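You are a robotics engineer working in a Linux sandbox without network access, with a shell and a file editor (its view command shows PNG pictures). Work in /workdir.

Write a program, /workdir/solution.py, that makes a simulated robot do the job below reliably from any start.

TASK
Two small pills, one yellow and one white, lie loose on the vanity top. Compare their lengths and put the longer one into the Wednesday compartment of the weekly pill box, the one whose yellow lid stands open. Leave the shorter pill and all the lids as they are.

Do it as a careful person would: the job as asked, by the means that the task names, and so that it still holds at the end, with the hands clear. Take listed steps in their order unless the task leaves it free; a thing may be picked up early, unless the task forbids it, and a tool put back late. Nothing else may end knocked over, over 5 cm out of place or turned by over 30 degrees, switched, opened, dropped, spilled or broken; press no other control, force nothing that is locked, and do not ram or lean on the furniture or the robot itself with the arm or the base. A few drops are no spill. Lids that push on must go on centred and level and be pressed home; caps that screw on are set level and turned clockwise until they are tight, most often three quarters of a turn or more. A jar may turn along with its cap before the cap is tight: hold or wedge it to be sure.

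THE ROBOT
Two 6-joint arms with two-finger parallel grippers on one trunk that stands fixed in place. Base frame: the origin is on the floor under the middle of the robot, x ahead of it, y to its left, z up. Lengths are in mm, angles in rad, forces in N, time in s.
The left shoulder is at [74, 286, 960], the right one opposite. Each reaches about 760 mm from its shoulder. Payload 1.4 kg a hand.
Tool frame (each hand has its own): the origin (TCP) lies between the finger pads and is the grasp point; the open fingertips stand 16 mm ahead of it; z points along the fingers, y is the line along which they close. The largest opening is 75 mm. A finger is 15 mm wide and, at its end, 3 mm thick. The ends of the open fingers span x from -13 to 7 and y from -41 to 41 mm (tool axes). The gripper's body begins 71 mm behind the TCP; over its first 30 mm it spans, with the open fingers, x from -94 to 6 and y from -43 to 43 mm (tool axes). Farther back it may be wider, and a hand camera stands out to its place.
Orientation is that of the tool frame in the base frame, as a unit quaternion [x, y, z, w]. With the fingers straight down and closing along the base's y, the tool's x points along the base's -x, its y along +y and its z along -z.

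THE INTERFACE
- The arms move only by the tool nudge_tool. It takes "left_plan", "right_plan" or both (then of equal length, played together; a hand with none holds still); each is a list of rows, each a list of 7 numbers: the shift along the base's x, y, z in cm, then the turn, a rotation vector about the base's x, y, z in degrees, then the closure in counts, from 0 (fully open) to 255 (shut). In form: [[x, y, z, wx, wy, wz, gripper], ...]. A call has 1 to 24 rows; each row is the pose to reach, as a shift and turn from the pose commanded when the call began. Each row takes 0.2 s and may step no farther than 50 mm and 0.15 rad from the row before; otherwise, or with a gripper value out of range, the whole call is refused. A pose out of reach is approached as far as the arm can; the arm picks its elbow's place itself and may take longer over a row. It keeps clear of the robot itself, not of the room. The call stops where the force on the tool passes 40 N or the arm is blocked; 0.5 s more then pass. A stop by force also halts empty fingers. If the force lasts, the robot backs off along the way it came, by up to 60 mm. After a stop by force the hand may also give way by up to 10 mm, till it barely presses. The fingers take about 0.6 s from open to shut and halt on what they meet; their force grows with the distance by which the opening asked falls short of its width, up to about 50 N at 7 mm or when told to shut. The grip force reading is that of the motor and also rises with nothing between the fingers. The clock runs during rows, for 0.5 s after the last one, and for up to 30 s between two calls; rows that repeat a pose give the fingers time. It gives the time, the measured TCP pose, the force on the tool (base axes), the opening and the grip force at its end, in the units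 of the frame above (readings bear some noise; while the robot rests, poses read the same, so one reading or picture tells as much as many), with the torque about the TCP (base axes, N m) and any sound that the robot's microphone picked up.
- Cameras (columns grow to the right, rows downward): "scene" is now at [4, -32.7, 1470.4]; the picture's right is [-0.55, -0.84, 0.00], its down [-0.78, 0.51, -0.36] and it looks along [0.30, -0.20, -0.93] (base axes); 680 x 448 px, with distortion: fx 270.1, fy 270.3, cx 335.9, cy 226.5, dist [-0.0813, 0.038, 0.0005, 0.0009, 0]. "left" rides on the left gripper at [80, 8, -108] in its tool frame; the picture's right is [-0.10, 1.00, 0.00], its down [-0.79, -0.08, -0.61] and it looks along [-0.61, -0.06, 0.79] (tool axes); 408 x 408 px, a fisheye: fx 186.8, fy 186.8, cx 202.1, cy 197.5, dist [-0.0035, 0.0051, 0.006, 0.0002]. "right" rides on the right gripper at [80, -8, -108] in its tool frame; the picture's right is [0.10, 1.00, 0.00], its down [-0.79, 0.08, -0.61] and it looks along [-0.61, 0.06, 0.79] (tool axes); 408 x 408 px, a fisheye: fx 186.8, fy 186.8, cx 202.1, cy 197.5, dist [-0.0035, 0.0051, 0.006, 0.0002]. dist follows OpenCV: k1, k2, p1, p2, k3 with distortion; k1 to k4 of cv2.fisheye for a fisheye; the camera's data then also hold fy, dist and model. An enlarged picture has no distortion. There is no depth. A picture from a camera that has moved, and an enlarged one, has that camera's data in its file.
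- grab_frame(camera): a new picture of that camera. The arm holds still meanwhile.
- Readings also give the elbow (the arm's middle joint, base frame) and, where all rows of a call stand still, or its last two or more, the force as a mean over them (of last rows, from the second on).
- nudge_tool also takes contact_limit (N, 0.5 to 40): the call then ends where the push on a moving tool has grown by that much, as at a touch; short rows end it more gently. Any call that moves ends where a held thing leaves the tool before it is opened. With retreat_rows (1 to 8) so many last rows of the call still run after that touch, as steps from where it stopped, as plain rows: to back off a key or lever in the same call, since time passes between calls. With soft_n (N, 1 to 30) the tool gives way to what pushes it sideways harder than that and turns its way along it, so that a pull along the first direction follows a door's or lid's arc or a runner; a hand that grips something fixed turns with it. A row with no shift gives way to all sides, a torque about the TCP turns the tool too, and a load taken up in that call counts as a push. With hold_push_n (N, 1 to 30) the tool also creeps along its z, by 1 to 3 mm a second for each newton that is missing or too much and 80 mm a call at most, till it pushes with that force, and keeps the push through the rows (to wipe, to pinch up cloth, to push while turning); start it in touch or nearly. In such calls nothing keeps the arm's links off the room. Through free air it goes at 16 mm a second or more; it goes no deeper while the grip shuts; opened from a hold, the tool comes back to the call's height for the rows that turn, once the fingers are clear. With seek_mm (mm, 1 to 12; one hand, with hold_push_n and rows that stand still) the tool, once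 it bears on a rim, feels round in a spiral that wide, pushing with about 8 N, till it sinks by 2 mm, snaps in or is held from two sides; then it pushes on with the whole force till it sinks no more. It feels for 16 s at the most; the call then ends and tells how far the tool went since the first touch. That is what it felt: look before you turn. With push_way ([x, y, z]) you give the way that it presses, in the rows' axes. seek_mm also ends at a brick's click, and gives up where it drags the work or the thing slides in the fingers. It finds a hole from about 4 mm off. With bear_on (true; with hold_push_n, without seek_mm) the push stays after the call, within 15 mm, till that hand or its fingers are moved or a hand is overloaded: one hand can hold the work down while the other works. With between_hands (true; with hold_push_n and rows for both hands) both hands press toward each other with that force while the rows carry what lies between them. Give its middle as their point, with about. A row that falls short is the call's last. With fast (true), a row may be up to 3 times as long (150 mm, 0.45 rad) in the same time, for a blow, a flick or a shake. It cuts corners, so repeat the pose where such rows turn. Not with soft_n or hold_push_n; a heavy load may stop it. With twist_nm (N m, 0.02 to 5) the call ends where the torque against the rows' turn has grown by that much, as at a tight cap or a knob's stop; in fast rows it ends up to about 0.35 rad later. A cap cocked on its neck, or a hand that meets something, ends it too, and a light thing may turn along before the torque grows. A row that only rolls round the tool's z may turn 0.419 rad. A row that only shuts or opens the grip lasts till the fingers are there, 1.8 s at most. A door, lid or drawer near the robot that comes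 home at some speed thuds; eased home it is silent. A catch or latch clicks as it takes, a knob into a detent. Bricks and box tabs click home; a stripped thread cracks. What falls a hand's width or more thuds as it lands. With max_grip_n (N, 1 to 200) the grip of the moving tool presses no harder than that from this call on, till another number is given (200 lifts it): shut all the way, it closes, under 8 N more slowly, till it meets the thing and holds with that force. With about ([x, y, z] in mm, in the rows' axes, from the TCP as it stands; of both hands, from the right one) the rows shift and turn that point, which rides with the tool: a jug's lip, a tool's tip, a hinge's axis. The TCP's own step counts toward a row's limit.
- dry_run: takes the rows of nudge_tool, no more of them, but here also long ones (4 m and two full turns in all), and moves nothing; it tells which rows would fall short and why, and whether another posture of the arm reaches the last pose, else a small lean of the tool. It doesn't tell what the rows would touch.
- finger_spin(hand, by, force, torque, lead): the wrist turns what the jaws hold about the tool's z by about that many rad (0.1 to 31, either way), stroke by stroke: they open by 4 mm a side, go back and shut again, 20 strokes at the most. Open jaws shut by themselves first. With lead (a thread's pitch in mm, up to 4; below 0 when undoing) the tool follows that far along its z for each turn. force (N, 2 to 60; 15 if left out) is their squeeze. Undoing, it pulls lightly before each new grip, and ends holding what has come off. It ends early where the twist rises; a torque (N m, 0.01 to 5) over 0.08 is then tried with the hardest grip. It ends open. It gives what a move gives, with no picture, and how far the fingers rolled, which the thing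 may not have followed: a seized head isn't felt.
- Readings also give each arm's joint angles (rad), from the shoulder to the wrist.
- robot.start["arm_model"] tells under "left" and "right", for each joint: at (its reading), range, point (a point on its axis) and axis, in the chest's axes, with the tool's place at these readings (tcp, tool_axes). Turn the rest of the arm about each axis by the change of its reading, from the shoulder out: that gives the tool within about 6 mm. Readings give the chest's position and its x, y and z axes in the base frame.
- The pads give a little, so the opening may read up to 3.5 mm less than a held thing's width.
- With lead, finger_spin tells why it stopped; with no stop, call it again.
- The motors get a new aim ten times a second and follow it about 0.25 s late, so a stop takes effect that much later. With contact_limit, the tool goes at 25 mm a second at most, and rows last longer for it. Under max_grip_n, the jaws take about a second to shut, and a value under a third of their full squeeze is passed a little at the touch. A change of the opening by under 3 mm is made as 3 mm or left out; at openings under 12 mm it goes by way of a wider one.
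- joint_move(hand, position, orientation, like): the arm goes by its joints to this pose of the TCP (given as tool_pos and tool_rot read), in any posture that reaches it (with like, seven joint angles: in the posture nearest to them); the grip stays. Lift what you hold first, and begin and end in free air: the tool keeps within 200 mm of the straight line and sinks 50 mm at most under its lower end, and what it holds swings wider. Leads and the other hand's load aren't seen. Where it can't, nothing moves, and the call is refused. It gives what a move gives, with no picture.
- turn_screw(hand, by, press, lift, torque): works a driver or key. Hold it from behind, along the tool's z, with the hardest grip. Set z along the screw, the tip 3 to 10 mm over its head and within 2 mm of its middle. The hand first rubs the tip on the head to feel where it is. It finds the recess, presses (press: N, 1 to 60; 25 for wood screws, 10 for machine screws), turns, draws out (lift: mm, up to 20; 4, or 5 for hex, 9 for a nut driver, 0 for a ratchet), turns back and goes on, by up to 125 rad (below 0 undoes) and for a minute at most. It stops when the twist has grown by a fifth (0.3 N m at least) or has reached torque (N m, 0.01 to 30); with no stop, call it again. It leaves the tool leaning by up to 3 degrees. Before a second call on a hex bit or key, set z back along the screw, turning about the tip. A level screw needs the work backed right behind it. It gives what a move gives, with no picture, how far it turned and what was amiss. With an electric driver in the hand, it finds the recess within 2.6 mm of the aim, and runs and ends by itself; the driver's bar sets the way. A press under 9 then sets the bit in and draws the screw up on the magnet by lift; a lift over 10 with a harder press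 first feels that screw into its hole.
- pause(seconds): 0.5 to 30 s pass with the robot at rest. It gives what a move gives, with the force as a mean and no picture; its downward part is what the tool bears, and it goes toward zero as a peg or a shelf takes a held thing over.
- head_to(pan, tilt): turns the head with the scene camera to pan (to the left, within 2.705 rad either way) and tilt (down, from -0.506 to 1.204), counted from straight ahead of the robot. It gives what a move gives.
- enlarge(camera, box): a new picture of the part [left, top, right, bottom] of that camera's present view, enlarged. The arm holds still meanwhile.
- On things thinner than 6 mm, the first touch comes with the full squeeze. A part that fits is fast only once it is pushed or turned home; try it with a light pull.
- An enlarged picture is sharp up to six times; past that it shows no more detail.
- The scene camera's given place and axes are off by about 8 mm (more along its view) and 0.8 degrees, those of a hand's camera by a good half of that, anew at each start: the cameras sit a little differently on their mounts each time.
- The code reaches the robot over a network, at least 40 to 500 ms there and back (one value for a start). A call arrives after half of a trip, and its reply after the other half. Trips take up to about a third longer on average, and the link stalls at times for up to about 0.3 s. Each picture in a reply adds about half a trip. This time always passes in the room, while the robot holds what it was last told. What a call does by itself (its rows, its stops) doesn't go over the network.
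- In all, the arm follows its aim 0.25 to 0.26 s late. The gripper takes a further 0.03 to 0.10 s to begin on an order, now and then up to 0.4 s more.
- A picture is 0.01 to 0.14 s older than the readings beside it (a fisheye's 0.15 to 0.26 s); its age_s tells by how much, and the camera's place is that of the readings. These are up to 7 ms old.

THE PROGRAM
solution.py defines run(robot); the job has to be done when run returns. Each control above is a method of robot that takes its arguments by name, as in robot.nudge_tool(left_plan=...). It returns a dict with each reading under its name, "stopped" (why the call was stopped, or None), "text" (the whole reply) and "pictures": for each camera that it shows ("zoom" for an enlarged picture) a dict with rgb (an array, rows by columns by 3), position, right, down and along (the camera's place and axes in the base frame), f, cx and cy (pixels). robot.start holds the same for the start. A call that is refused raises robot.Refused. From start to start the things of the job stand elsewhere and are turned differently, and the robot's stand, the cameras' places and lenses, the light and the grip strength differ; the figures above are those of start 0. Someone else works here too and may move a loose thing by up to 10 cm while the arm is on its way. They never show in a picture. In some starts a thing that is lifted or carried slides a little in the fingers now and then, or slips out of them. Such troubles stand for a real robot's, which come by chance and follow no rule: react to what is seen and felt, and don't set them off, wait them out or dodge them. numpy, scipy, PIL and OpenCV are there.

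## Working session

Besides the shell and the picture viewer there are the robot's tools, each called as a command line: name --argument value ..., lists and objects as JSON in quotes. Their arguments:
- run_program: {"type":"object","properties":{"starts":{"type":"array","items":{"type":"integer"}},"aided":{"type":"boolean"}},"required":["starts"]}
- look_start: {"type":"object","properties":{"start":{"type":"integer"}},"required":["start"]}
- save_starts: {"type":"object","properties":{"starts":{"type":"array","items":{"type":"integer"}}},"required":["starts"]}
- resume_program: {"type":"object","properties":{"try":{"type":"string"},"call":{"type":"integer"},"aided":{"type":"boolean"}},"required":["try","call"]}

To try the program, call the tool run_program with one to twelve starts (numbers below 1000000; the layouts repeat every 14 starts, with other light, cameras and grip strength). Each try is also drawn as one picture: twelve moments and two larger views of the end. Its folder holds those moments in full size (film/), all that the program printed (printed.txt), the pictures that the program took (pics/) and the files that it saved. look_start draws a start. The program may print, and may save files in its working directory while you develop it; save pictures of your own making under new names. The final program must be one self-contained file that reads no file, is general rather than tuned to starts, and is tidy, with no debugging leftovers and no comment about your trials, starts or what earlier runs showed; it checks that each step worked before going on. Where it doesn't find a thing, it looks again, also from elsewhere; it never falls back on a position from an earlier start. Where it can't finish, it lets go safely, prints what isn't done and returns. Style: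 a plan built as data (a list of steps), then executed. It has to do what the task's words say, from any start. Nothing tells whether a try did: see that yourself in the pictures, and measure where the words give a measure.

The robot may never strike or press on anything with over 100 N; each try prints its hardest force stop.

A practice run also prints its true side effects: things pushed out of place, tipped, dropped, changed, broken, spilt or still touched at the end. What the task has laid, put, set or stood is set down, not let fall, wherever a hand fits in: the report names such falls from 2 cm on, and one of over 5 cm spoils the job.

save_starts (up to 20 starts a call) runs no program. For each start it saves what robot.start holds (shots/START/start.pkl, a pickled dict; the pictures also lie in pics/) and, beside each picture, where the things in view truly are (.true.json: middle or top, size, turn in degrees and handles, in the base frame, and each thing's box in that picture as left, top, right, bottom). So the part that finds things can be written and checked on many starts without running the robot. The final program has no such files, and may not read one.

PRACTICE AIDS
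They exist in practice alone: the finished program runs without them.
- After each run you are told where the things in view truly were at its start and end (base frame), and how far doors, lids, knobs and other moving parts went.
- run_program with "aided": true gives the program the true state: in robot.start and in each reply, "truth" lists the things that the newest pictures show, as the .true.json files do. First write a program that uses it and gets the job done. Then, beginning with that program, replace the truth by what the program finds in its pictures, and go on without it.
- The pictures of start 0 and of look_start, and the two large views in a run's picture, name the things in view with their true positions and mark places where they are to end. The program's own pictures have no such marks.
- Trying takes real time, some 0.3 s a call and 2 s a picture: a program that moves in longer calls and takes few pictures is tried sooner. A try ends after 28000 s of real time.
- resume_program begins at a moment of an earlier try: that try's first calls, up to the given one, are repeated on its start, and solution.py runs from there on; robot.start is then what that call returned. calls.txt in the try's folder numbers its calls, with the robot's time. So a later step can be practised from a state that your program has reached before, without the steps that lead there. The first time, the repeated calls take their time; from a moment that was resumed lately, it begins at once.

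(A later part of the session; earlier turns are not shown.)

run_program --starts '[652790,722145,535093,668889,734040,310618,637978,963328,863185,276657,274866,652309]'

```text
start 652790: the program ran to its end; ended at 137 s after 62 calls; force stops 0; side effects: none; picture: runs/042_start652790/film.png
truly, at the start (base frame, mm): Wednesday well top [445.0, 46.0, 802.0], turned -92.0 degrees; Sunday lid middle [441.0, -58.0, 824.0], turned to -0.0 degrees (shut 0.0, open 125.0); Tuesday lid middle [445.0, 72.0, 824.0], turned to -0.0 degrees (shut 0.0, open 125.0); Monday lid middle [446.0, 98.0, 824.0], turned to -0.0 degrees (shut 0.0, open 125.0); Thursday lid middle [443.0, 20.0, 824.0], turned to -0.0 degrees (shut 0.0, open 125.0); Saturday lid middle [442.0, -32.0, 824.0], turned to -0.0 degrees (shut 0.0, open 125.0); Friday lid middle [443.0, -6.0, 824.0], turned to -0.0 degrees (shut 0.0, open 125.0); Wednesday lid middle [478.0, 45.0, 842.0], turned to 120.0 degrees (shut 0.0, open 125.0); pill box middle [444.0, 20.0, 811.0], turned -92.0 degrees; nail brush middle [677.0, -231.0, 817.0], turned -76.0 degrees; sponge middle [652.0, 17.0, 816.0]
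truly, at the end (base frame, mm): fish oil capsule middle [445.0, 46.0, 807.0], turned 178.0 degrees; Wednesday well top [445.0, 46.0, 802.0], turned -92.0 degrees; Monday lid middle [446.0, 98.0, 824.0], turned to -0.0 degrees (shut 0.0, open 125.0); vitamin tablet middle [441.0, -85.0, 802.0], turned -84.0 degrees; Tuesday lid middle [445.0, 72.0, 824.0], turned to -0.0 degrees (shut 0.0, open 125.0); Sunday lid middle [441.0, -58.0, 824.0], turned to -0.0 degrees (shut 0.0, open 125.0)
truly, parts that move: Sunday lid turns from 0 (shut) to 125 (open) degrees: -0 at the start, -0 to -0 on the way, -0 at the end; Tuesday lid turns from 0 (shut) to 125 (open) degrees: -0 at the start, -0 to -0 on the way, -0 at the end; Monday lid turns from 0 (shut) to 125 (open) degrees: -0 at the start, -0 to -0 on the way, -0 at the end; Thursday lid turns from 0 (shut) to 125 (open) degrees: -0 at the start, -0 to -0 on the way, -0 at the end; Saturday lid turns from 0 (shut) to 125 (open) degrees: -0 at the start, -0 to -0 on the way, -0 at the end; Friday lid turns from 0 (shut) to 125 (open) degrees: -0 at the start, -0 to -0 on the way, -0 at the end; Wednesday lid turns from 0 (shut) to 125 (open) degrees: 120 at the start, 120 to 120 on the way, 120 at the end; dental drawer slides from 0 (shut) to 380 (open) mm: 0 at the start, 0 to 0 on the way, 0 at the end
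the white pill is 8 mm long, the yellow pill is 15 mm long
done: the yellow pill is in the Wednesday well

start 722145: the program ran to its end; ended at 137 s after 61 calls; force stops 0; side effects: none; picture: runs/042_start722145/film.png
truly, at the start (base frame, mm): Wednesday well top [498.0, -131.0, 802.0], turned 105.0 degrees; Wednesday lid middle [466.0, -139.0, 842.0], turned to 120.0 degrees (shut 0.0, open 125.0); Monday lid middle [512.0, -181.0, 824.0], turned to -0.0 degrees (shut 0.0, open 125.0); Tuesday lid middle [505.0, -156.0, 824.0], turned to -0.0 degrees (shut 0.0, open 125.0); Thursday lid middle [492.0, -106.0, 824.0], turned to -0.0 degrees (shut 0.0, open 125.0); pill box middle [491.0, -106.0, 811.0], turned 105.0 degrees; Friday lid middle [485.0, -81.0, 824.0], turned to -0.0 degrees (shut 0.0, open 125.0); Saturday lid middle [479.0, -55.0, 824.0], turned to -0.0 degrees (shut 0.0, open 125.0); Sunday lid middle [472.0, -30.0, 824.0], turned to -0.0 degrees (shut 0.0, open 125.0); nail brush middle [610.0, -345.0, 817.0], turned -88.0 degrees; toothbrush middle [668.0, -265.0, 808.0], turned -1.0 degrees; toothbrush middle [673.0, -226.0, 808.0], turned -14.0 degrees; sponge middle [636.0, -96.0, 816.0]; dental drawer middle [499.0, -423.0, 650.0], slid to 0.0 (shut 0.0, open 380.0)
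truly, at the end (base frame, mm): fish oil capsule middle [499.0, -131.0, 807.0], turned 13.0 degrees; Wednesday well top [498.0, -131.0, 802.0], turned 105.0 degrees; vitamin tablet middle [409.0, -153.0, 802.0], turned -96.0 degrees; Wednesday lid middle [466.0, -140.0, 842.0], turned to 120.0 degrees (shut 0.0, open 125.0); Monday lid middle [512.0, -181.0, 824.0], turned to 0.0 degrees (shut 0.0, open 125.0); Tuesday lid middle [505.0, -156.0, 824.0], turned to 0.0 degrees (shut 0.0, open 125.0); nail brush middle [610.0, -345.0, 817.0], turned -88.0 degrees; Thursday lid middle [492.0, -106.0, 824.0], turned to -0.0 degrees (shut 0.0, open 125.0); dental drawer middle [499.0, -423.0, 650.0], slid to 0.0 (shut 0.0, open 380.0); pill box middle [491.0, -106.0, 811.0], turned 105.0 degrees; Friday lid middle [485.0, -81.0, 824.0], turned to -0.0 degrees (shut 0.0, open 125.0)
truly, parts that move: Wednesday lid turns from 0 (shut) to 125 (open) degrees: 120 at the start, 120 to 120 on the way, 120 at the end; Monday lid turns from 0 (shut) to 125 (open) degrees: -0 at the start, -0 to -0 on the way, 0 at the end; Tuesday lid turns from 0 (shut) to 125 (open) degrees: -0 at the start, -0 to -0 on the way, 0 at the end; Thursday lid turns from 0 (shut) to 125 (open) degrees: -0 at the start, -0 to -0 on the way, -0 at the end; Friday lid turns from 0 (shut) to 125 (open) degrees: -0 at the start, -0 to -0 on the way, -0 at the end; Saturday lid turns from 0 (shut) to 125 (open) degrees: -0 at the start, -0 to -0 on the way, 0 at the end; Sunday lid turns from 0 (shut) to 125 (open) degrees: -0 at the start, -0 to -0 on the way, 0 at the end; dental drawer slides from 0 (shut) to 380 (open) mm: 0 at the start, 0 to 0 on the way, 0 at the end
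the yellow pill is 15 mm long, the white pill is 9 mm long
done: the yellow pill is in the Wednesday well

start 535093: the program ran to its end; ended at 140 s after 62 calls; force stops 0; side effects: none; picture: runs/042_start535093/film.png
truly, at the start (base frame, mm): Wednesday well top [511.0, 56.0, 802.0], turned -97.0 degrees; Monday lid middle [517.0, 108.0, 824.0], turned to -0.0 degrees (shut 0.0, open 125.0); Tuesday lid middle [514.0, 82.0, 824.0], turned to -0.0 degrees (shut 0.0, open 125.0); Thursday lid middle [507.0, 30.0, 824.0], turned to -0.0 degrees (shut 0.0, open 125.0); Sunday lid middle [497.0, -47.0, 824.0], turned to -0.0 degrees (shut 0.0, open 125.0); Friday lid middle [504.0, 5.0, 824.0], turned to -0.0 degrees (shut 0.0, open 125.0); Wednesday lid middle [544.0, 52.0, 842.0], turned to 120.0 degrees (shut 0.0, open 125.0); pill box middle [508.0, 30.0, 811.0], turned -97.0 degrees; Saturday lid middle [501.0, -21.0, 824.0], turned to -0.0 degrees (shut 0.0, open 125.0); sponge middle [677.0, 19.0, 816.0]
truly, at the end (base frame, mm): fish oil capsule middle [505.0, 57.0, 807.0], turned -7.0 degrees; Wednesday well top [511.0, 56.0, 802.0], turned -97.0 degrees
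truly, parts that move: Monday lid turns from 0 (shut) to 125 (open) degrees: -0 at the start, -0 to -0 on the way, -0 at the end; Tuesday lid turns from 0 (shut) to 125 (open) degrees: -0 at the start, -0 to -0 on the way, -0 at the end; Thursday lid turns from 0 (shut) to 125 (open) degrees: -0 at the start, -0 to -0 on the way, -0 at the end; Sunday lid turns from 0 (shut) to 125 (open) degrees: -0 at the start, -0 to -0 on the way, 0 at the end; Friday lid turns from 0 (shut) to 125 (open) degrees: -0 at the start, -0 to -0 on the way, -0 at the end; Wednesday lid turns from 0 (shut) to 125 (open) degrees: 120 at the start, 120 to 120 on the way, 120 at the end; Saturday lid turns from 0 (shut) to 125 (open) degrees: -0 at the start, -0 to -0 on the way, -0 at the end; grooming drawer slides from 0 (shut) to 380 (open) mm: 0 at the start, 0 to 0 on the way, 0 at the end
the white pill is 9 mm long, the yellow pill is 15 mm long
done: the yellow pill is in the Wednesday well

start 668889: the program ran to its end; ended at 153 s after 62 calls; force stops 0; side effects: none; picture: runs/042_start668889/film.png
truly, at the start (base frame, mm): Wednesday well top [498.0, -131.0, 802.0], turned 105.0 degrees; Wednesday lid middle [466.0, -139.0, 842.0], turned to 120.0 degrees (shut 0.0, open 125.0); Monday lid middle [512.0, -181.0, 824.0], turned to -0.0 degrees (shut 0.0, open 125.0); Tuesday lid middle [505.0, -156.0, 824.0], turned to -0.0 degrees (shut 0.0, open 125.0); Thursday lid middle [492.0, -106.0, 824.0], turned to -0.0 degrees (shut 0.0, open 125.0); pill box middle [491.0, -106.0, 811.0], turned 105.0 degrees; Friday lid middle [485.0, -81.0, 824.0], turned to -0.0 degrees (shut 0.0, open 125.0); Saturday lid middle [479.0, -55.0, 824.0], turned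 to -0.0 degrees (shut 0.0, open 125.0); Sunday lid middle [472.0, -30.0, 824.0], turned to -0.0 degrees (shut 0.0, open 125.0); nail brush middle [610.0, -345.0, 817.0], turned -88.0 degrees; toothbrush middle [668.0, -265.0, 808.0], turned -1.0 degrees; toothbrush middle [673.0, -226.0, 808.0], turned -14.0 degrees
truly, at the end (base frame, mm): fish oil capsule middle [498.0, -132.0, 807.0], turned 13.0 degrees; Wednesday well top [498.0, -132.0, 802.0], turned 105.0 degrees; vitamin tablet middle [409.0, -153.0, 802.0], turned -96.0 degrees; Wednesday lid middle [466.0, -140.0, 842.0], turned to 120.0 degrees (shut 0.0, open 125.0); Monday lid middle [512.0, -182.0, 824.0], turned to -0.0 degrees (shut 0.0, open 125.0); Tuesday lid middle [505.0, -156.0, 824.0], turned to -0.0 degrees (shut 0.0, open 125.0); nail brush middle [610.0, -345.0, 817.0], turned -88.0 degrees; Thursday lid middle [492.0, -106.0, 824.0], turned to -0.0 degrees (shut 0.0, open 125.0); dental drawer middle [499.0, -423.0, 650.0], slid to 0.0 (shut 0.0, open 380.0); pill box middle [491.0, -106.0, 811.0], turned 105.0 degrees
truly, parts that move: Wednesday lid turns from 0 (shut) to 125 (open) degrees: 120 at the start, 120 to 120 on the way, 120 at the end; Monday lid turns from 0 (shut) to 125 (open) degrees: -0 at the start, -0 to -0 on the way, -0 at the end; Tuesday lid turns from 0 (shut) to 125 (open) degrees: -0 at the start, -0 to -0 on the way, -0 at the end; Thursday lid turns from 0 (shut) to 125 (open) degrees: -0 at the start, -0 to -0 on the way, -0 at the end; Friday lid turns from 0 (shut) to 125 (open) degrees: -0 at the start, -0 to -0 on the way, -0 at the end; Saturday lid turns from 0 (shut) to 125 (open) degrees: -0 at the start, -0 to -0 on the way, -0 at the end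; Sunday lid turns from 0 (shut) to 125 (open) degrees: -0 at the start, -0 to -0 on the way, 0 at the end; dental drawer slides from 0 (shut) to 380 (open) mm: 0 at the start, 0 to 0 on the way, 0 at the end
the yellow pill is 15 mm long, the white pill is 9 mm long
done: the yellow pill is in the Wednesday well

start 734040: the program ran to its end; ended at 148 s after 61 calls; force stops 0; side effects: none; picture: runs/042_start734040/film.png
truly, at the start (base frame, mm): Wednesday well top [473.0, -1.0, 802.0], turned 73.0 degrees; Wednesday lid middle [442.0, 8.0, 842.0], turned to 120.0 degrees (shut 0.0, open 125.0); Thursday lid middle [482.0, 23.0, 824.0], turned to -0.0 degrees (shut 0.0, open 125.0); Friday lid middle [490.0, 48.0, 824.0], turned to -0.0 degrees (shut 0.0, open 125.0); Tuesday lid middle [467.0, -26.0, 824.0], turned to -0.0 degrees (shut 0.0, open 125.0); Monday lid middle [459.0, -51.0, 824.0], turned to -0.0 degrees (shut 0.0, open 125.0); Saturday lid middle [497.0, 73.0, 824.0], turned to -0.0 degrees (shut 0.0, open 125.0); pill box middle [481.0, 23.0, 811.0], turned 73.0 degrees; Sunday lid middle [505.0, 98.0, 824.0], turned to -0.0 degrees (shut 0.0, open 125.0); nail brush middle [623.0, -284.0, 817.0], turned -81.0 degrees; toothbrush middle [671.0, -198.0, 808.0], turned 6.0 degrees; toothbrush middle [670.0, -158.0, 808.0], turned -7.0 degrees; sponge middle [617.0, -34.0, 816.0]; grooming drawer middle [511.0, 113.0, 650.0], slid to 0.0 (shut 0.0, open 380.0); dental drawer middle [524.0, -377.0, 650.0], slid to 0.0 (shut 0.0, open 380.0)
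truly, at the end (base frame, mm): fish oil capsule middle [481.0, -3.0, 807.0], turned -18.0 degrees; Wednesday well top [473.0, -1.0, 802.0], turned 73.0 degrees; vitamin tablet middle [399.0, -120.0, 802.0], turned -89.0 degrees; nail brush middle [623.0, -284.0, 817.0], turned -81.0 degrees; dental drawer middle [524.0, -377.0, 650.0], slid to 0.0 (shut 0.0, open 380.0)
truly, parts that move: Wednesday lid turns from 0 (shut) to 125 (open) degrees: 120 at the start, 120 to 120 on the way, 120 at the end; Thursday lid turns from 0 (shut) to 125 (open) degrees: -0 at the start, -0 to -0 on the way, -0 at the end; Friday lid turns from 0 (shut) to 125 (open) degrees: -0 at the start, -0 to -0 on the way, -0 at the end; Tuesday lid turns from 0 (shut) to 125 (open) degrees: -0 at the start, -0 to -0 on the way, -0 at the end; Monday lid turns from 0 (shut) to 125 (open) degrees: -0 at the start, -0 to -0 on the way, -0 at the end; Saturday lid turns from 0 (shut) to 125 (open) degrees: -0 at the start, -0 to -0 on the way, -0 at the end; Sunday lid turns from 0 (shut) to 125 (open) degrees: -0 at the start, -0 to -0 on the way, -0 at the end; grooming drawer slides from 0 (shut) to 380 (open) mm: 0 at the start, 0 to 0 on the way, 0 at the end
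the white pill is 8 mm long, the yellow pill is 15 mm long
done: the yellow pill is in the Wednesday well

start 310618: the program ran to its end; ended at 158 s after 66 calls; force stops 0; side effects: none; picture: runs/042_start310618/film.png
truly, at the start (base frame, mm): Wednesday well top [461.0, -40.0, 802.0], turned -46.0 degrees; Monday lid middle [424.0, -4.0, 824.0], turned to -0.0 degrees (shut 0.0, open 125.0); Tuesday lid middle [442.0, -22.0, 824.0], turned to -0.0 degrees (shut 0.0, open 125.0); Wednesday lid middle [485.0, -18.0, 842.0], turned to 120.0 degrees (shut 0.0, open 125.0); Thursday lid middle [479.0, -60.0, 824.0], turned to -0.0 degrees (shut 0.0, open 125.0); Friday lid middle [497.0, -78.0, 824.0], turned to -0.0 degrees (shut 0.0, open 125.0); Saturday lid middle [515.0, -97.0, 824.0], turned to -0.0 degrees (shut 0.0, open 125.0); pill box middle [479.0, -59.0, 811.0], turned -46.0 degrees; Sunday lid middle [533.0, -116.0, 824.0], turned to -0.0 degrees (shut 0.0, open 125.0); sponge middle [688.0, -111.0, 816.0]; toothbrush middle [730.0, -239.0, 808.0], turned -12.0 degrees; toothbrush middle [728.0, -279.0, 808.0], turned 1.0 degrees
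truly, at the end (base frame, mm): fish oil capsule middle [459.0, -40.0, 807.0], turned 65.0 degrees; Wednesday well top [461.0, -40.0, 802.0], turned -46.0 degrees; vitamin tablet middle [464.0, -177.0, 802.0], turned -94.0 degrees
truly, parts that move: Monday lid turns from 0 (shut) to 125 (open) degrees: -0 at the start, -0 to -0 on the way, -0 at the end; Tuesday lid turns from 0 (shut) to 125 (open) degrees: -0 at the start, -0 to -0 on the way, -0 at the end; Wednesday lid turns from 0 (shut) to 125 (open) degrees: 120 at the start, 120 to 120 on the way, 120 at the end; Thursday lid turns from 0 (shut) to 125 (open) degrees: -0 at the start, -0 to -0 on the way, -0 at the end; Friday lid turns from 0 (shut) to 125 (open) degrees: -0 at the start, -0 to -0 on the way, -0 at the end; Saturday lid turns from 0 (shut) to 125 (open) degrees: -0 at the start, -0 to -0 on the way, -0 at the end; Sunday lid turns from 0 (shut) to 125 (open) degrees: -0 at the start, -0 to -0 on the way, -0 at the end; dental drawer slides from 0 (shut) to 380 (open) mm: 0 at the start, 0 to 0 on the way, 0 at the end
the white pill is 8 mm long, the yellow pill is 15 mm long
done: the yellow pill is in the Wednesday well

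start 637978: the program ran to its end; ended at 142 s after 66 calls; force stops 0; side effects: none; picture: runs/042_start637978/film.png
truly, at the start (base frame, mm): Wednesday well top [445.0, 46.0, 802.0], turned -92.0 degrees; Tuesday lid middle [445.0, 72.0, 824.0], turned to -0.0 degrees (shut 0.0, open 125.0); Monday lid middle [446.0, 98.0, 824.0], turned to -0.0 degrees (shut 0.0, open 125.0); Thursday lid middle [443.0, 20.0, 824.0], turned to -0.0 degrees (shut 0.0, open 125.0); Friday lid middle [443.0, -6.0, 824.0], turned to -0.0 degrees (shut 0.0, open 125.0); Wednesday lid middle [478.0, 45.0, 842.0], turned to 120.0 degrees (shut 0.0, open 125.0); pill box middle [444.0, 20.0, 811.0], turned -92.0 degrees; Saturday lid middle [442.0, -32.0, 824.0], turned to -0.0 degrees (shut 0.0, open 125.0); Sunday lid middle [441.0, -58.0, 824.0], turned to -0.0 degrees (shut 0.0, open 125.0); sponge middle [652.0, 17.0, 816.0]
truly, at the end (base frame, mm): fish oil capsule middle [447.0, 48.0, 807.0], turned 175.0 degrees; Wednesday well top [445.0, 46.0, 802.0], turned -92.0 degrees; Monday lid middle [446.0, 98.0, 824.0], turned to -0.0 degrees (shut 0.0, open 125.0); vitamin tablet middle [441.0, -85.0, 802.0], turned -84.0 degrees; Tuesday lid middle [445.0, 72.0, 824.0], turned to -0.0 degrees (shut 0.0, open 125.0)
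truly, parts that move: Tuesday lid turns from 0 (shut) to 125 (open) degrees: -0 at the start, -0 to -0 on the way, -0 at the end; Monday lid turns from 0 (shut) to 125 (open) degrees: -0 at the start, -0 to -0 on the way, -0 at the end; Thursday lid turns from 0 (shut) to 125 (open) degrees: -0 at the start, -0 to -0 on the way, -0 at the end; Friday lid turns from 0 (shut) to 125 (open) degrees: -0 at the start, -0 to -0 on the way, -0 at the end; Wednesday lid turns from 0 (shut) to 125 (open) degrees: 120 at the start, 120 to 120 on the way, 120 at the end; Saturday lid turns from 0 (shut) to 125 (open) degrees: -0 at the start, -0 to -0 on the way, -0 at the end; Sunday lid turns from 0 (shut) to 125 (open) degrees: -0 at the start, -0 to -0 on the way, -0 at the end; dental drawer slides from 0 (shut) to 380 (open) mm: 0 at the start, 0 to 0 on the way, 0 at the end
the white pill is 8 mm long, the yellow pill is 15 mm long
done: the yellow pill is in the Wednesday well

start 963328: the program ran to its end; ended at 149 s after 61 calls; force stops 0; side effects: none; picture: runs/042_start963328/film.png
truly, at the start (base frame, mm): Wednesday well top [441.0, -31.0, 802.0], turned 0.0 degrees; Monday lid middle [389.0, -32.0, 824.0], turned to -0.0 degrees (shut 0.0, open 125.0); Wednesday lid middle [441.0, 2.0, 842.0], turned to 120.0 degrees (shut 0.0, open 125.0); Tuesday lid middle [415.0, -32.0, 824.0], turned to -0.0 degrees (shut 0.0, open 125.0); Thursday lid middle [467.0, -31.0, 824.0], turned to -0.0 degrees (shut 0.0, open 125.0); pill box middle [467.0, -30.0, 811.0], turned 0.0 degrees; Friday lid middle [493.0, -31.0, 824.0], turned to -0.0 degrees (shut 0.0, open 125.0); Saturday lid middle [519.0, -31.0, 824.0], turned to -0.0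 degrees (shut 0.0, open 125.0); Sunday lid middle [545.0, -31.0, 824.0], turned to -0.0 degrees (shut 0.0, open 125.0); sponge middle [636.0, -53.0, 816.0]; toothbrush middle [673.0, -222.0, 808.0], turned 1.0 degrees; toothbrush middle [676.0, -182.0, 808.0], turned -12.0 degrees
truly, at the end (base frame, mm): fish oil capsule middle [441.0, -29.0, 807.0], turned 91.0 degrees; Wednesday well top [441.0, -31.0, 802.0], turned 0.0 degrees; vitamin tablet middle [410.0, -116.0, 802.0], turned -94.0 degrees; nail brush middle [617.0, -303.0, 817.0], turned -86.0 degrees
truly, parts that move: Monday lid turns from 0 (shut) to 125 (open) degrees: -0 at the start, -0 to -0 on the way, -0 at the end; Wednesday lid turns from 0 (shut) to 125 (open) degrees: 120 at the start, 120 to 120 on the way, 120 at the end; Tuesday lid turns from 0 (shut) to 125 (open) degrees: -0 at the start, -0 to -0 on the way, -0 at the end; Thursday lid turns from 0 (shut) to 125 (open) degrees: -0 at the start, -0 to -0 on the way, -0 at the end; Friday lid turns from 0 (shut) to 125 (open) degrees: -0 at the start, -0 to -0 on the way, -0 at the end; Saturday lid turns from 0 (shut) to 125 (open) degrees: -0 at the start, -0 to -0 on the way, -0 at the end; Sunday lid turns from 0 (shut) to 125 (open) degrees: -0 at the start, -0 to -0 on the way, -0 at the end; dental drawer slides from 0 (shut) to 380 (open) mm: 0 at the start, 0 to 0 on the way, 0 at the end
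the white pill is 8 mm long, the yellow pill is 15 mm long
done: the yellow pill is in the Wednesday well

start 863185: the program ran to its end; ended at 157 s after 62 calls; force stops 0; side effects: none; picture: runs/042_start863185/film.png
truly, at the start (base frame, mm): Wednesday well top [438.0, -4.0, 802.0], turned 33.0 degrees; Wednesday lid middle [420.0, 24.0, 842.0], turned to 120.0 degrees (shut 0.0, open 125.0); Monday lid middle [395.0, -33.0, 824.0], turned to -0.0 degrees (shut 0.0, open 125.0); Tuesday lid middle [417.0, -19.0, 824.0], turned to -0.0 degrees (shut 0.0, open 125.0); Thursday lid middle [460.0, 10.0, 824.0], turned to -0.0 degrees (shut 0.0, open 125.0); pill box middle [460.0, 10.0, 811.0], turned 33.0 degrees; Friday lid middle [482.0, 24.0, 824.0], turned to -0.0 degrees (shut 0.0, open 125.0); Saturday lid middle [504.0, 38.0, 824.0], turned to -0.0 degrees (shut 0.0, open 125.0); Sunday lid middle [526.0, 52.0, 824.0], turned to -0.0 degrees (shut 0.0, open 125.0); nail brush middle [686.0, -237.0, 817.0], turned -78.0 degrees; sponge middle [670.0, 13.0, 816.0]
truly, at the end (base frame, mm): fish oil capsule middle [435.0, -1.0, 807.0], turned 126.0 degrees; Wednesday well top [438.0, -4.0, 802.0], turned 33.0 degrees
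truly, parts that move: Wednesday lid turns from 0 (shut) to 125 (open) degrees: 120 at the start, 120 to 120 on the way, 120 at the end; Monday lid turns from 0 (shut) to 125 (open) degrees: -0 at the start, -0 to -0 on the way, -0 at the end; Tuesday lid turns from 0 (shut) to 125 (open) degrees: -0 at the start, -0 to -0 on the way, -0 at the end; Thursday lid turns from 0 (shut) to 125 (open) degrees: -0 at the start, -0 to -0 on the way, -0 at the end; Friday lid turns from 0 (shut) to 125 (open) degrees: -0 at the start, -0 to -0 on the way, -0 at the end; Saturday lid turns from 0 (shut) to 125 (open) degrees: -0 at the start, -0 to -0 on the way, -0 at the end; Sunday lid turns from 0 (shut) to 125 (open) degrees: -0 at the start, -0 to -0 on the way, -0 at the end; dental drawer slides from 0 (shut) to 380 (open) mm: 0 at the start, 0 to 0 on the way, 0 at the end
the white pill is 8 mm long, the yellow pill is 15 mm long
done: the yellow pill is in the Wednesday well

start 276657: the program ran to its end; ended at 201 s after 72 calls; force stops 0; side effects: none; picture: runs/042_start276657/film.png
truly, at the start (base frame, mm): Wednesday well top [536.0, -164.0, 802.0], turned -99.0 degrees; Sunday lid middle [520.0, -266.0, 824.0], turned to -0.0 degrees (shut 0.0, open 125.0); Saturday lid middle [523.0, -241.0, 824.0], turned to -0.0 degrees (shut 0.0, open 125.0); Friday lid middle [527.0, -215.0, 824.0], turned to -0.0 degrees (shut 0.0, open 125.0); Thursday lid middle [531.0, -189.0, 824.0], turned to -0.0 degrees (shut 0.0, open 125.0); pill box middle [532.0, -190.0, 811.0], turned -99.0 degrees; Tuesday lid middle [539.0, -138.0, 824.0], turned to -0.0 degrees (shut 0.0, open 125.0); Wednesday lid middle [568.0, -169.0, 842.0], turned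 to 120.0 degrees (shut 0.0, open 125.0); Monday lid middle [543.0, -112.0, 824.0], turned to -0.0 degrees (shut 0.0, open 125.0); nail brush middle [678.0, -304.0, 817.0], turned -85.0 degrees
truly, at the end (base frame, mm): fish oil capsule middle [530.0, -164.0, 807.0], turned -13.0 degrees; Wednesday well top [536.0, -164.0, 802.0], turned -99.0 degrees; Sunday lid middle [520.0, -267.0, 824.0], turned to -0.0 degrees (shut 0.0, open 125.0); Saturday lid middle [523.0, -241.0, 824.0], turned to -0.0 degrees (shut 0.0, open 125.0); Friday lid middle [527.0, -215.0, 824.0], turned to -0.0 degrees (shut 0.0, open 125.0); Thursday lid middle [531.0, -189.0, 824.0], turned to -0.0 degrees (shut 0.0, open 125.0); vitamin tablet middle [466.0, -123.0, 802.0], turned -93.0 degrees; pill box middle [532.0, -190.0, 811.0], turned -99.0 degrees
truly, parts that move: Sunday lid turns from 0 (shut) to 125 (open) degrees: -0 at the start, -0 to -0 on the way, -0 at the end; Saturday lid turns from 0 (shut) to 125 (open) degrees: -0 at the start, -0 to -0 on the way, -0 at the end; Friday lid turns from 0 (shut) to 125 (open) degrees: -0 at the start, -0 to -0 on the way, -0 at the end; Thursday lid turns from 0 (shut) to 125 (open) degrees: -0 at the start, -0 to -0 on the way, -0 at the end; Tuesday lid turns from 0 (shut) to 125 (open) degrees: -0 at the start, -0 to -0 on the way, -0 at the end; Wednesday lid turns from 0 (shut) to 125 (open) degrees: 120 at the start, 120 to 120 on the way, 120 at the end; Monday lid turns from 0 (shut) to 125 (open) degrees: -0 at the start, -0 to -0 on the way, -0 at the end; dental drawer slides from 0 (shut) to 380 (open) mm: 0 at the start, 0 to 0 on the way, 0 at the end
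the white pill is 8 mm long, the yellow pill is 15 mm long
done: the yellow pill is in the Wednesday well

start 274866: the program ran to its end; ended at 156 s after 66 calls; force stops 0; side effects: none; picture: runs/042_start274866/film.png
truly, at the start (base frame, mm): Wednesday well top [450.0, -106.0, 802.0], turned 78.0 degrees; Monday lid middle [440.0, -157.0, 824.0], turned to -0.0 degrees (shut 0.0, open 125.0); Wednesday lid middle [418.0, -99.0, 842.0], turned to 120.0 degrees (shut 0.0, open 125.0); Tuesday lid middle [445.0, -132.0, 824.0], turned to -0.0 degrees (shut 0.0, open 125.0); Sunday lid middle [473.0, -5.0, 824.0], turned to -0.0 degrees (shut 0.0, open 125.0); Saturday lid middle [467.0, -30.0, 824.0], turned to -0.0 degrees (shut 0.0, open 125.0); Friday lid middle [462.0, -56.0, 824.0], turned to -0.0 degrees (shut 0.0, open 125.0); Thursday lid middle [456.0, -81.0, 824.0], turned to -0.0 degrees (shut 0.0, open 125.0); pill box middle [455.0, -81.0, 811.0], turned 78.0 degrees; nail brush middle [581.0, -380.0, 817.0], turned -89.0 degrees; sponge middle [610.0, -132.0, 816.0]; toothbrush middle [641.0, -302.0, 808.0], turned -2.0 degrees; toothbrush middle [645.0, -262.0, 808.0], turned -15.0 degrees; grooming drawer middle [527.0, 29.0, 650.0], slid to 0.0 (shut 0.0, open 380.0); dental drawer middle [469.0, -458.0, 650.0], slid to 0.0 (shut 0.0, open 380.0)
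truly, at the end (base frame, mm): fish oil capsule middle [447.0, -111.0, 807.0], turned 169.0 degrees; Wednesday well top [450.0, -106.0, 802.0], turned 78.0 degrees; vitamin tablet middle [382.0, -186.0, 802.0], turned -97.0 degrees; Monday lid middle [440.0, -157.0, 824.0], turned to -0.0 degrees (shut 0.0, open 125.0); Tuesday lid middle [445.0, -132.0, 824.0], turned to -0.0 degrees (shut 0.0, open 125.0); Wednesday lid middle [418.0, -99.0, 842.0], turned to 120.0 degrees (shut 0.0, open 125.0); nail brush middle [581.0, -380.0, 817.0], turned -89.0 degrees; dental drawer middle [469.0, -458.0, 650.0], slid to 0.0 (shut 0.0, open 380.0); Thursday lid middle [456.0, -81.0, 824.0], turned to -0.0 degrees (shut 0.0, open 125.0); pill box middle [455.0, -81.0, 811.0], turned 78.0 degrees
truly, parts that move: Monday lid turns from 0 (shut) to 125 (open) degrees: -0 at the start, -0 to -0 on the way, -0 at the end; Wednesday lid turns from 0 (shut) to 125 (open) degrees: 120 at the start, 120 to 120 on the way, 120 at the end; Tuesday lid turns from 0 (shut) to 125 (open) degrees: -0 at the start, -0 to -0 on the way, -0 at the end; Sunday lid turns from 0 (shut) to 125 (open) degrees: -0 at the start, -0 to -0 on the way, -0 at the end; Saturday lid turns from 0 (shut) to 125 (open) degrees: -0 at the start, -0 to -0 on the way, -0 at the end; Friday lid turns from 0 (shut) to 125 (open) degrees: -0 at the start, -0 to -0 on the way, -0 at the end; Thursday lid turns from 0 (shut) to 125 (open) degrees: -0 at the start, -0 to -0 on the way, -0 at the end; grooming drawer slides from 0 (shut) to 380 (open) mm: 0 at the start, 0 to 0 on the way, 0 at the end
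the white pill is 8 mm long, the yellow pill is 16 mm long
done: the yellow pill is in the Wednesday well

start 652309: the program ran to its end; ended at 350 s after 155 calls; force stops 0; side effects: none; picture: runs/042_start652309/film.png
truly, at the start (base frame, mm): Wednesday well top [600.0, -31.0, 802.0], turned 115.0 degrees; Wednesday lid middle [570.0, -45.0, 842.0], turned to 120.0 degrees (shut 0.0, open 125.0); Sunday lid middle [557.0, 64.0, 824.0], turned to -0.0 degrees (shut 0.0, open 125.0); Saturday lid middle [568.0, 40.0, 824.0], turned to -0.0 degrees (shut 0.0, open 125.0); Friday lid middle [579.0, 17.0, 824.0], turned to -0.0 degrees (shut 0.0, open 125.0); Thursday lid middle [590.0, -7.0, 824.0], turned to -0.0 degrees (shut 0.0, open 125.0); pill box middle [589.0, -7.0, 811.0], turned 115.0 degrees; Tuesday lid middle [612.0, -54.0, 824.0], turned to -0.0 degrees (shut 0.0, open 125.0); Monday lid middle [623.0, -78.0, 824.0], turned to -0.0 degrees (shut 0.0, open 125.0)
truly, at the end (base frame, mm): fish oil capsule middle [599.0, -32.0, 807.0], turned 22.0 degrees; Wednesday well top [600.0, -32.0, 802.0], turned 115.0 degrees
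truly, parts that move: Wednesday lid turns from 0 (shut) to 125 (open) degrees: 120 at the start, 120 to 120 on the way, 120 at the end; Sunday lid turns from 0 (shut) to 125 (open) degrees: -0 at the start, -0 to -0 on the way, -0 at the end; Saturday lid turns from 0 (shut) to 125 (open) degrees: -0 at the start, -0 to -0 on the way, -0 at the end; Friday lid turns from 0 (shut) to 125 (open) degrees: -0 at the start, -0 to -0 on the way, -0 at the end; Thursday lid turns from 0 (shut) to 125 (open) degrees: -0 at the start, -0 to -0 on the way, -0 at the end; Tuesday lid turns from 0 (shut) to 125 (open) degrees: -0 at the start, -0 to -0 on the way, -0 at the end; Monday lid turns from 0 (shut) to 125 (open) degrees: -0 at the start, -0 to -0 on the way, -0 at the end; grooming drawer slides from 0 (shut) to 380 (open) mm: 0 at the start, 0 to 0 on the way, 0 at the end
the white pill is 8 mm long, the yellow pill is 16 mm long
could not reach for the pill: the pill is no longer where it was
could not carry it to the Wednesday well: that is a stretch for the left hand, which passes the pill to the other
done: the yellow pill is in the Wednesday well
```

View /workdir/runs/042_start652309/film.png

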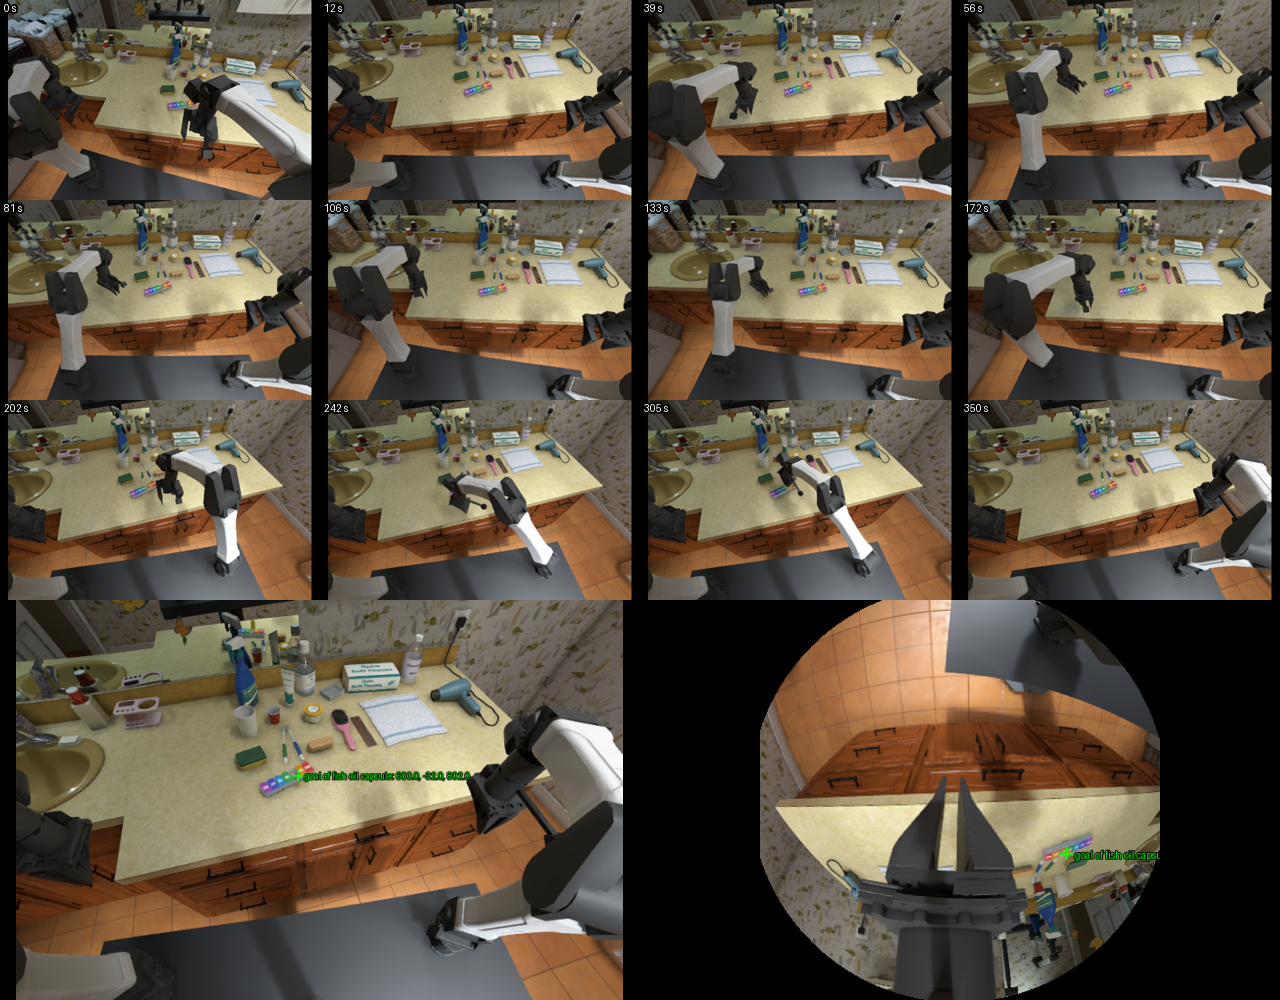

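```bash
cd /workdir && cmp solution.py final_v3.py && cmp solution.py runs/042_start652309/solution.py && echo "clean build == tested build"; grep -n "#" solution.py | grep -v "# ----\|# -- " | cut -c1-150; tail -32 solution.py; grep -h "could not" runs/04[12]_*/printed.txt | sort | uniq -c
```

```text
clean build == tested build
16:# The counter, and the part of it that is charted.
19:FARTHEST = 680.0  # no hand gets down to the counter beyond this x
22:# The pill box in its own frame: the origin is on the counter under the middle of the open well,
23:# x runs from Monday to Sunday and y toward the hinges.
25:LID_HUES = {-2: 358, -1: 29, 1: 130, 2: 198, 3: 243, 4: 294}  # shut lids, by place in the row
30:OPEN_LID_HINGE, OPEN_LID_EDGE = np.array([20.0, 23.0]), np.array([43.5, 64.0])  # (y, z)
32:PILL_MIDDLE = 3.0  # over what it lies on
197:    PATCH = 28  # half the side of a matched patch, in cells
347:    whole: bool  # no part of it may be hidden
491:TIP = pose([1, 0, 16])  # the middle of the flat fingertips in the tool frame; hand poses are of this point
492:TIP_CORNER = np.array([5.5, 1.7, -0.3])  # the corner that the hand's camera sees, y counted from the pad
493:EYE = np.array([79, 0, -124])  # the hand's camera, from the fingertips
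495:STICTION = np.array([5, 15, 14, 10, 7, 6]) / 1000  # how far a joint may stick short of its aim, in rad
496:ELBOW_ROOM = np.array([0.1, 0.1, 0.7, 0.1, 0.15, 0.12])  # kept to the ends of the joints' ranges
497:RADIUS = 150.0  # weighs a turn against a shift
687:RELEASE_OPENING = 4.0  # how far the fingers part to let go
688:LID_BERTH = 6.0  # kept from the open lid where the arm's reach allows
689:SKIM, BERTH = COUNTER + 18, 11.0  # a travelling hand's least height, and its distance from things
849:FAIR_RELEASE = -2.5  # with a lower score, a hand has to stretch or squeeze into the well
924:            if not other.bend.any():  # until it has looked itself, it is taken to be off the chart by as much
    ("reach for the pill", Job.close_in),
    ("pick it up", Job.pinch),
    ("carry it to the Wednesday well", Job.carry),
    ("put it in", Job.put_in),
    ("see that it is there", Job.inspect),
]


def execute(job, plan, until=lambda: False):
    """Take the steps in their order. Returns whether that went without a setback."""
    for name, step in plan:
        if until():
            break
        try:
            step(job)
        except (Setback, job.robot.Refused) as trouble:
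            print(f"could not {name}: {trouble}")
            return False
    return True


def run(robot):
    job = Job(robot)
    for _ in range(ROUNDS):
        if execute(job, PLAN, until=lambda: job.in_well):
            break
    if not any(execute(job, HANDS_CLEAR) for _ in range(3)):
        print("not done: the hands are not clear")
    if job.in_well:
        print(f"done: the {job.longer} pill is in the Wednesday well")
    else:
        print("not done: the longer pill has not been seen in the Wednesday well")
      2 could not carry it to the Wednesday well: that is a stretch for the left hand, which passes the pill to the other
      1 could not reach for the pill: the pill is no longer where it was
```

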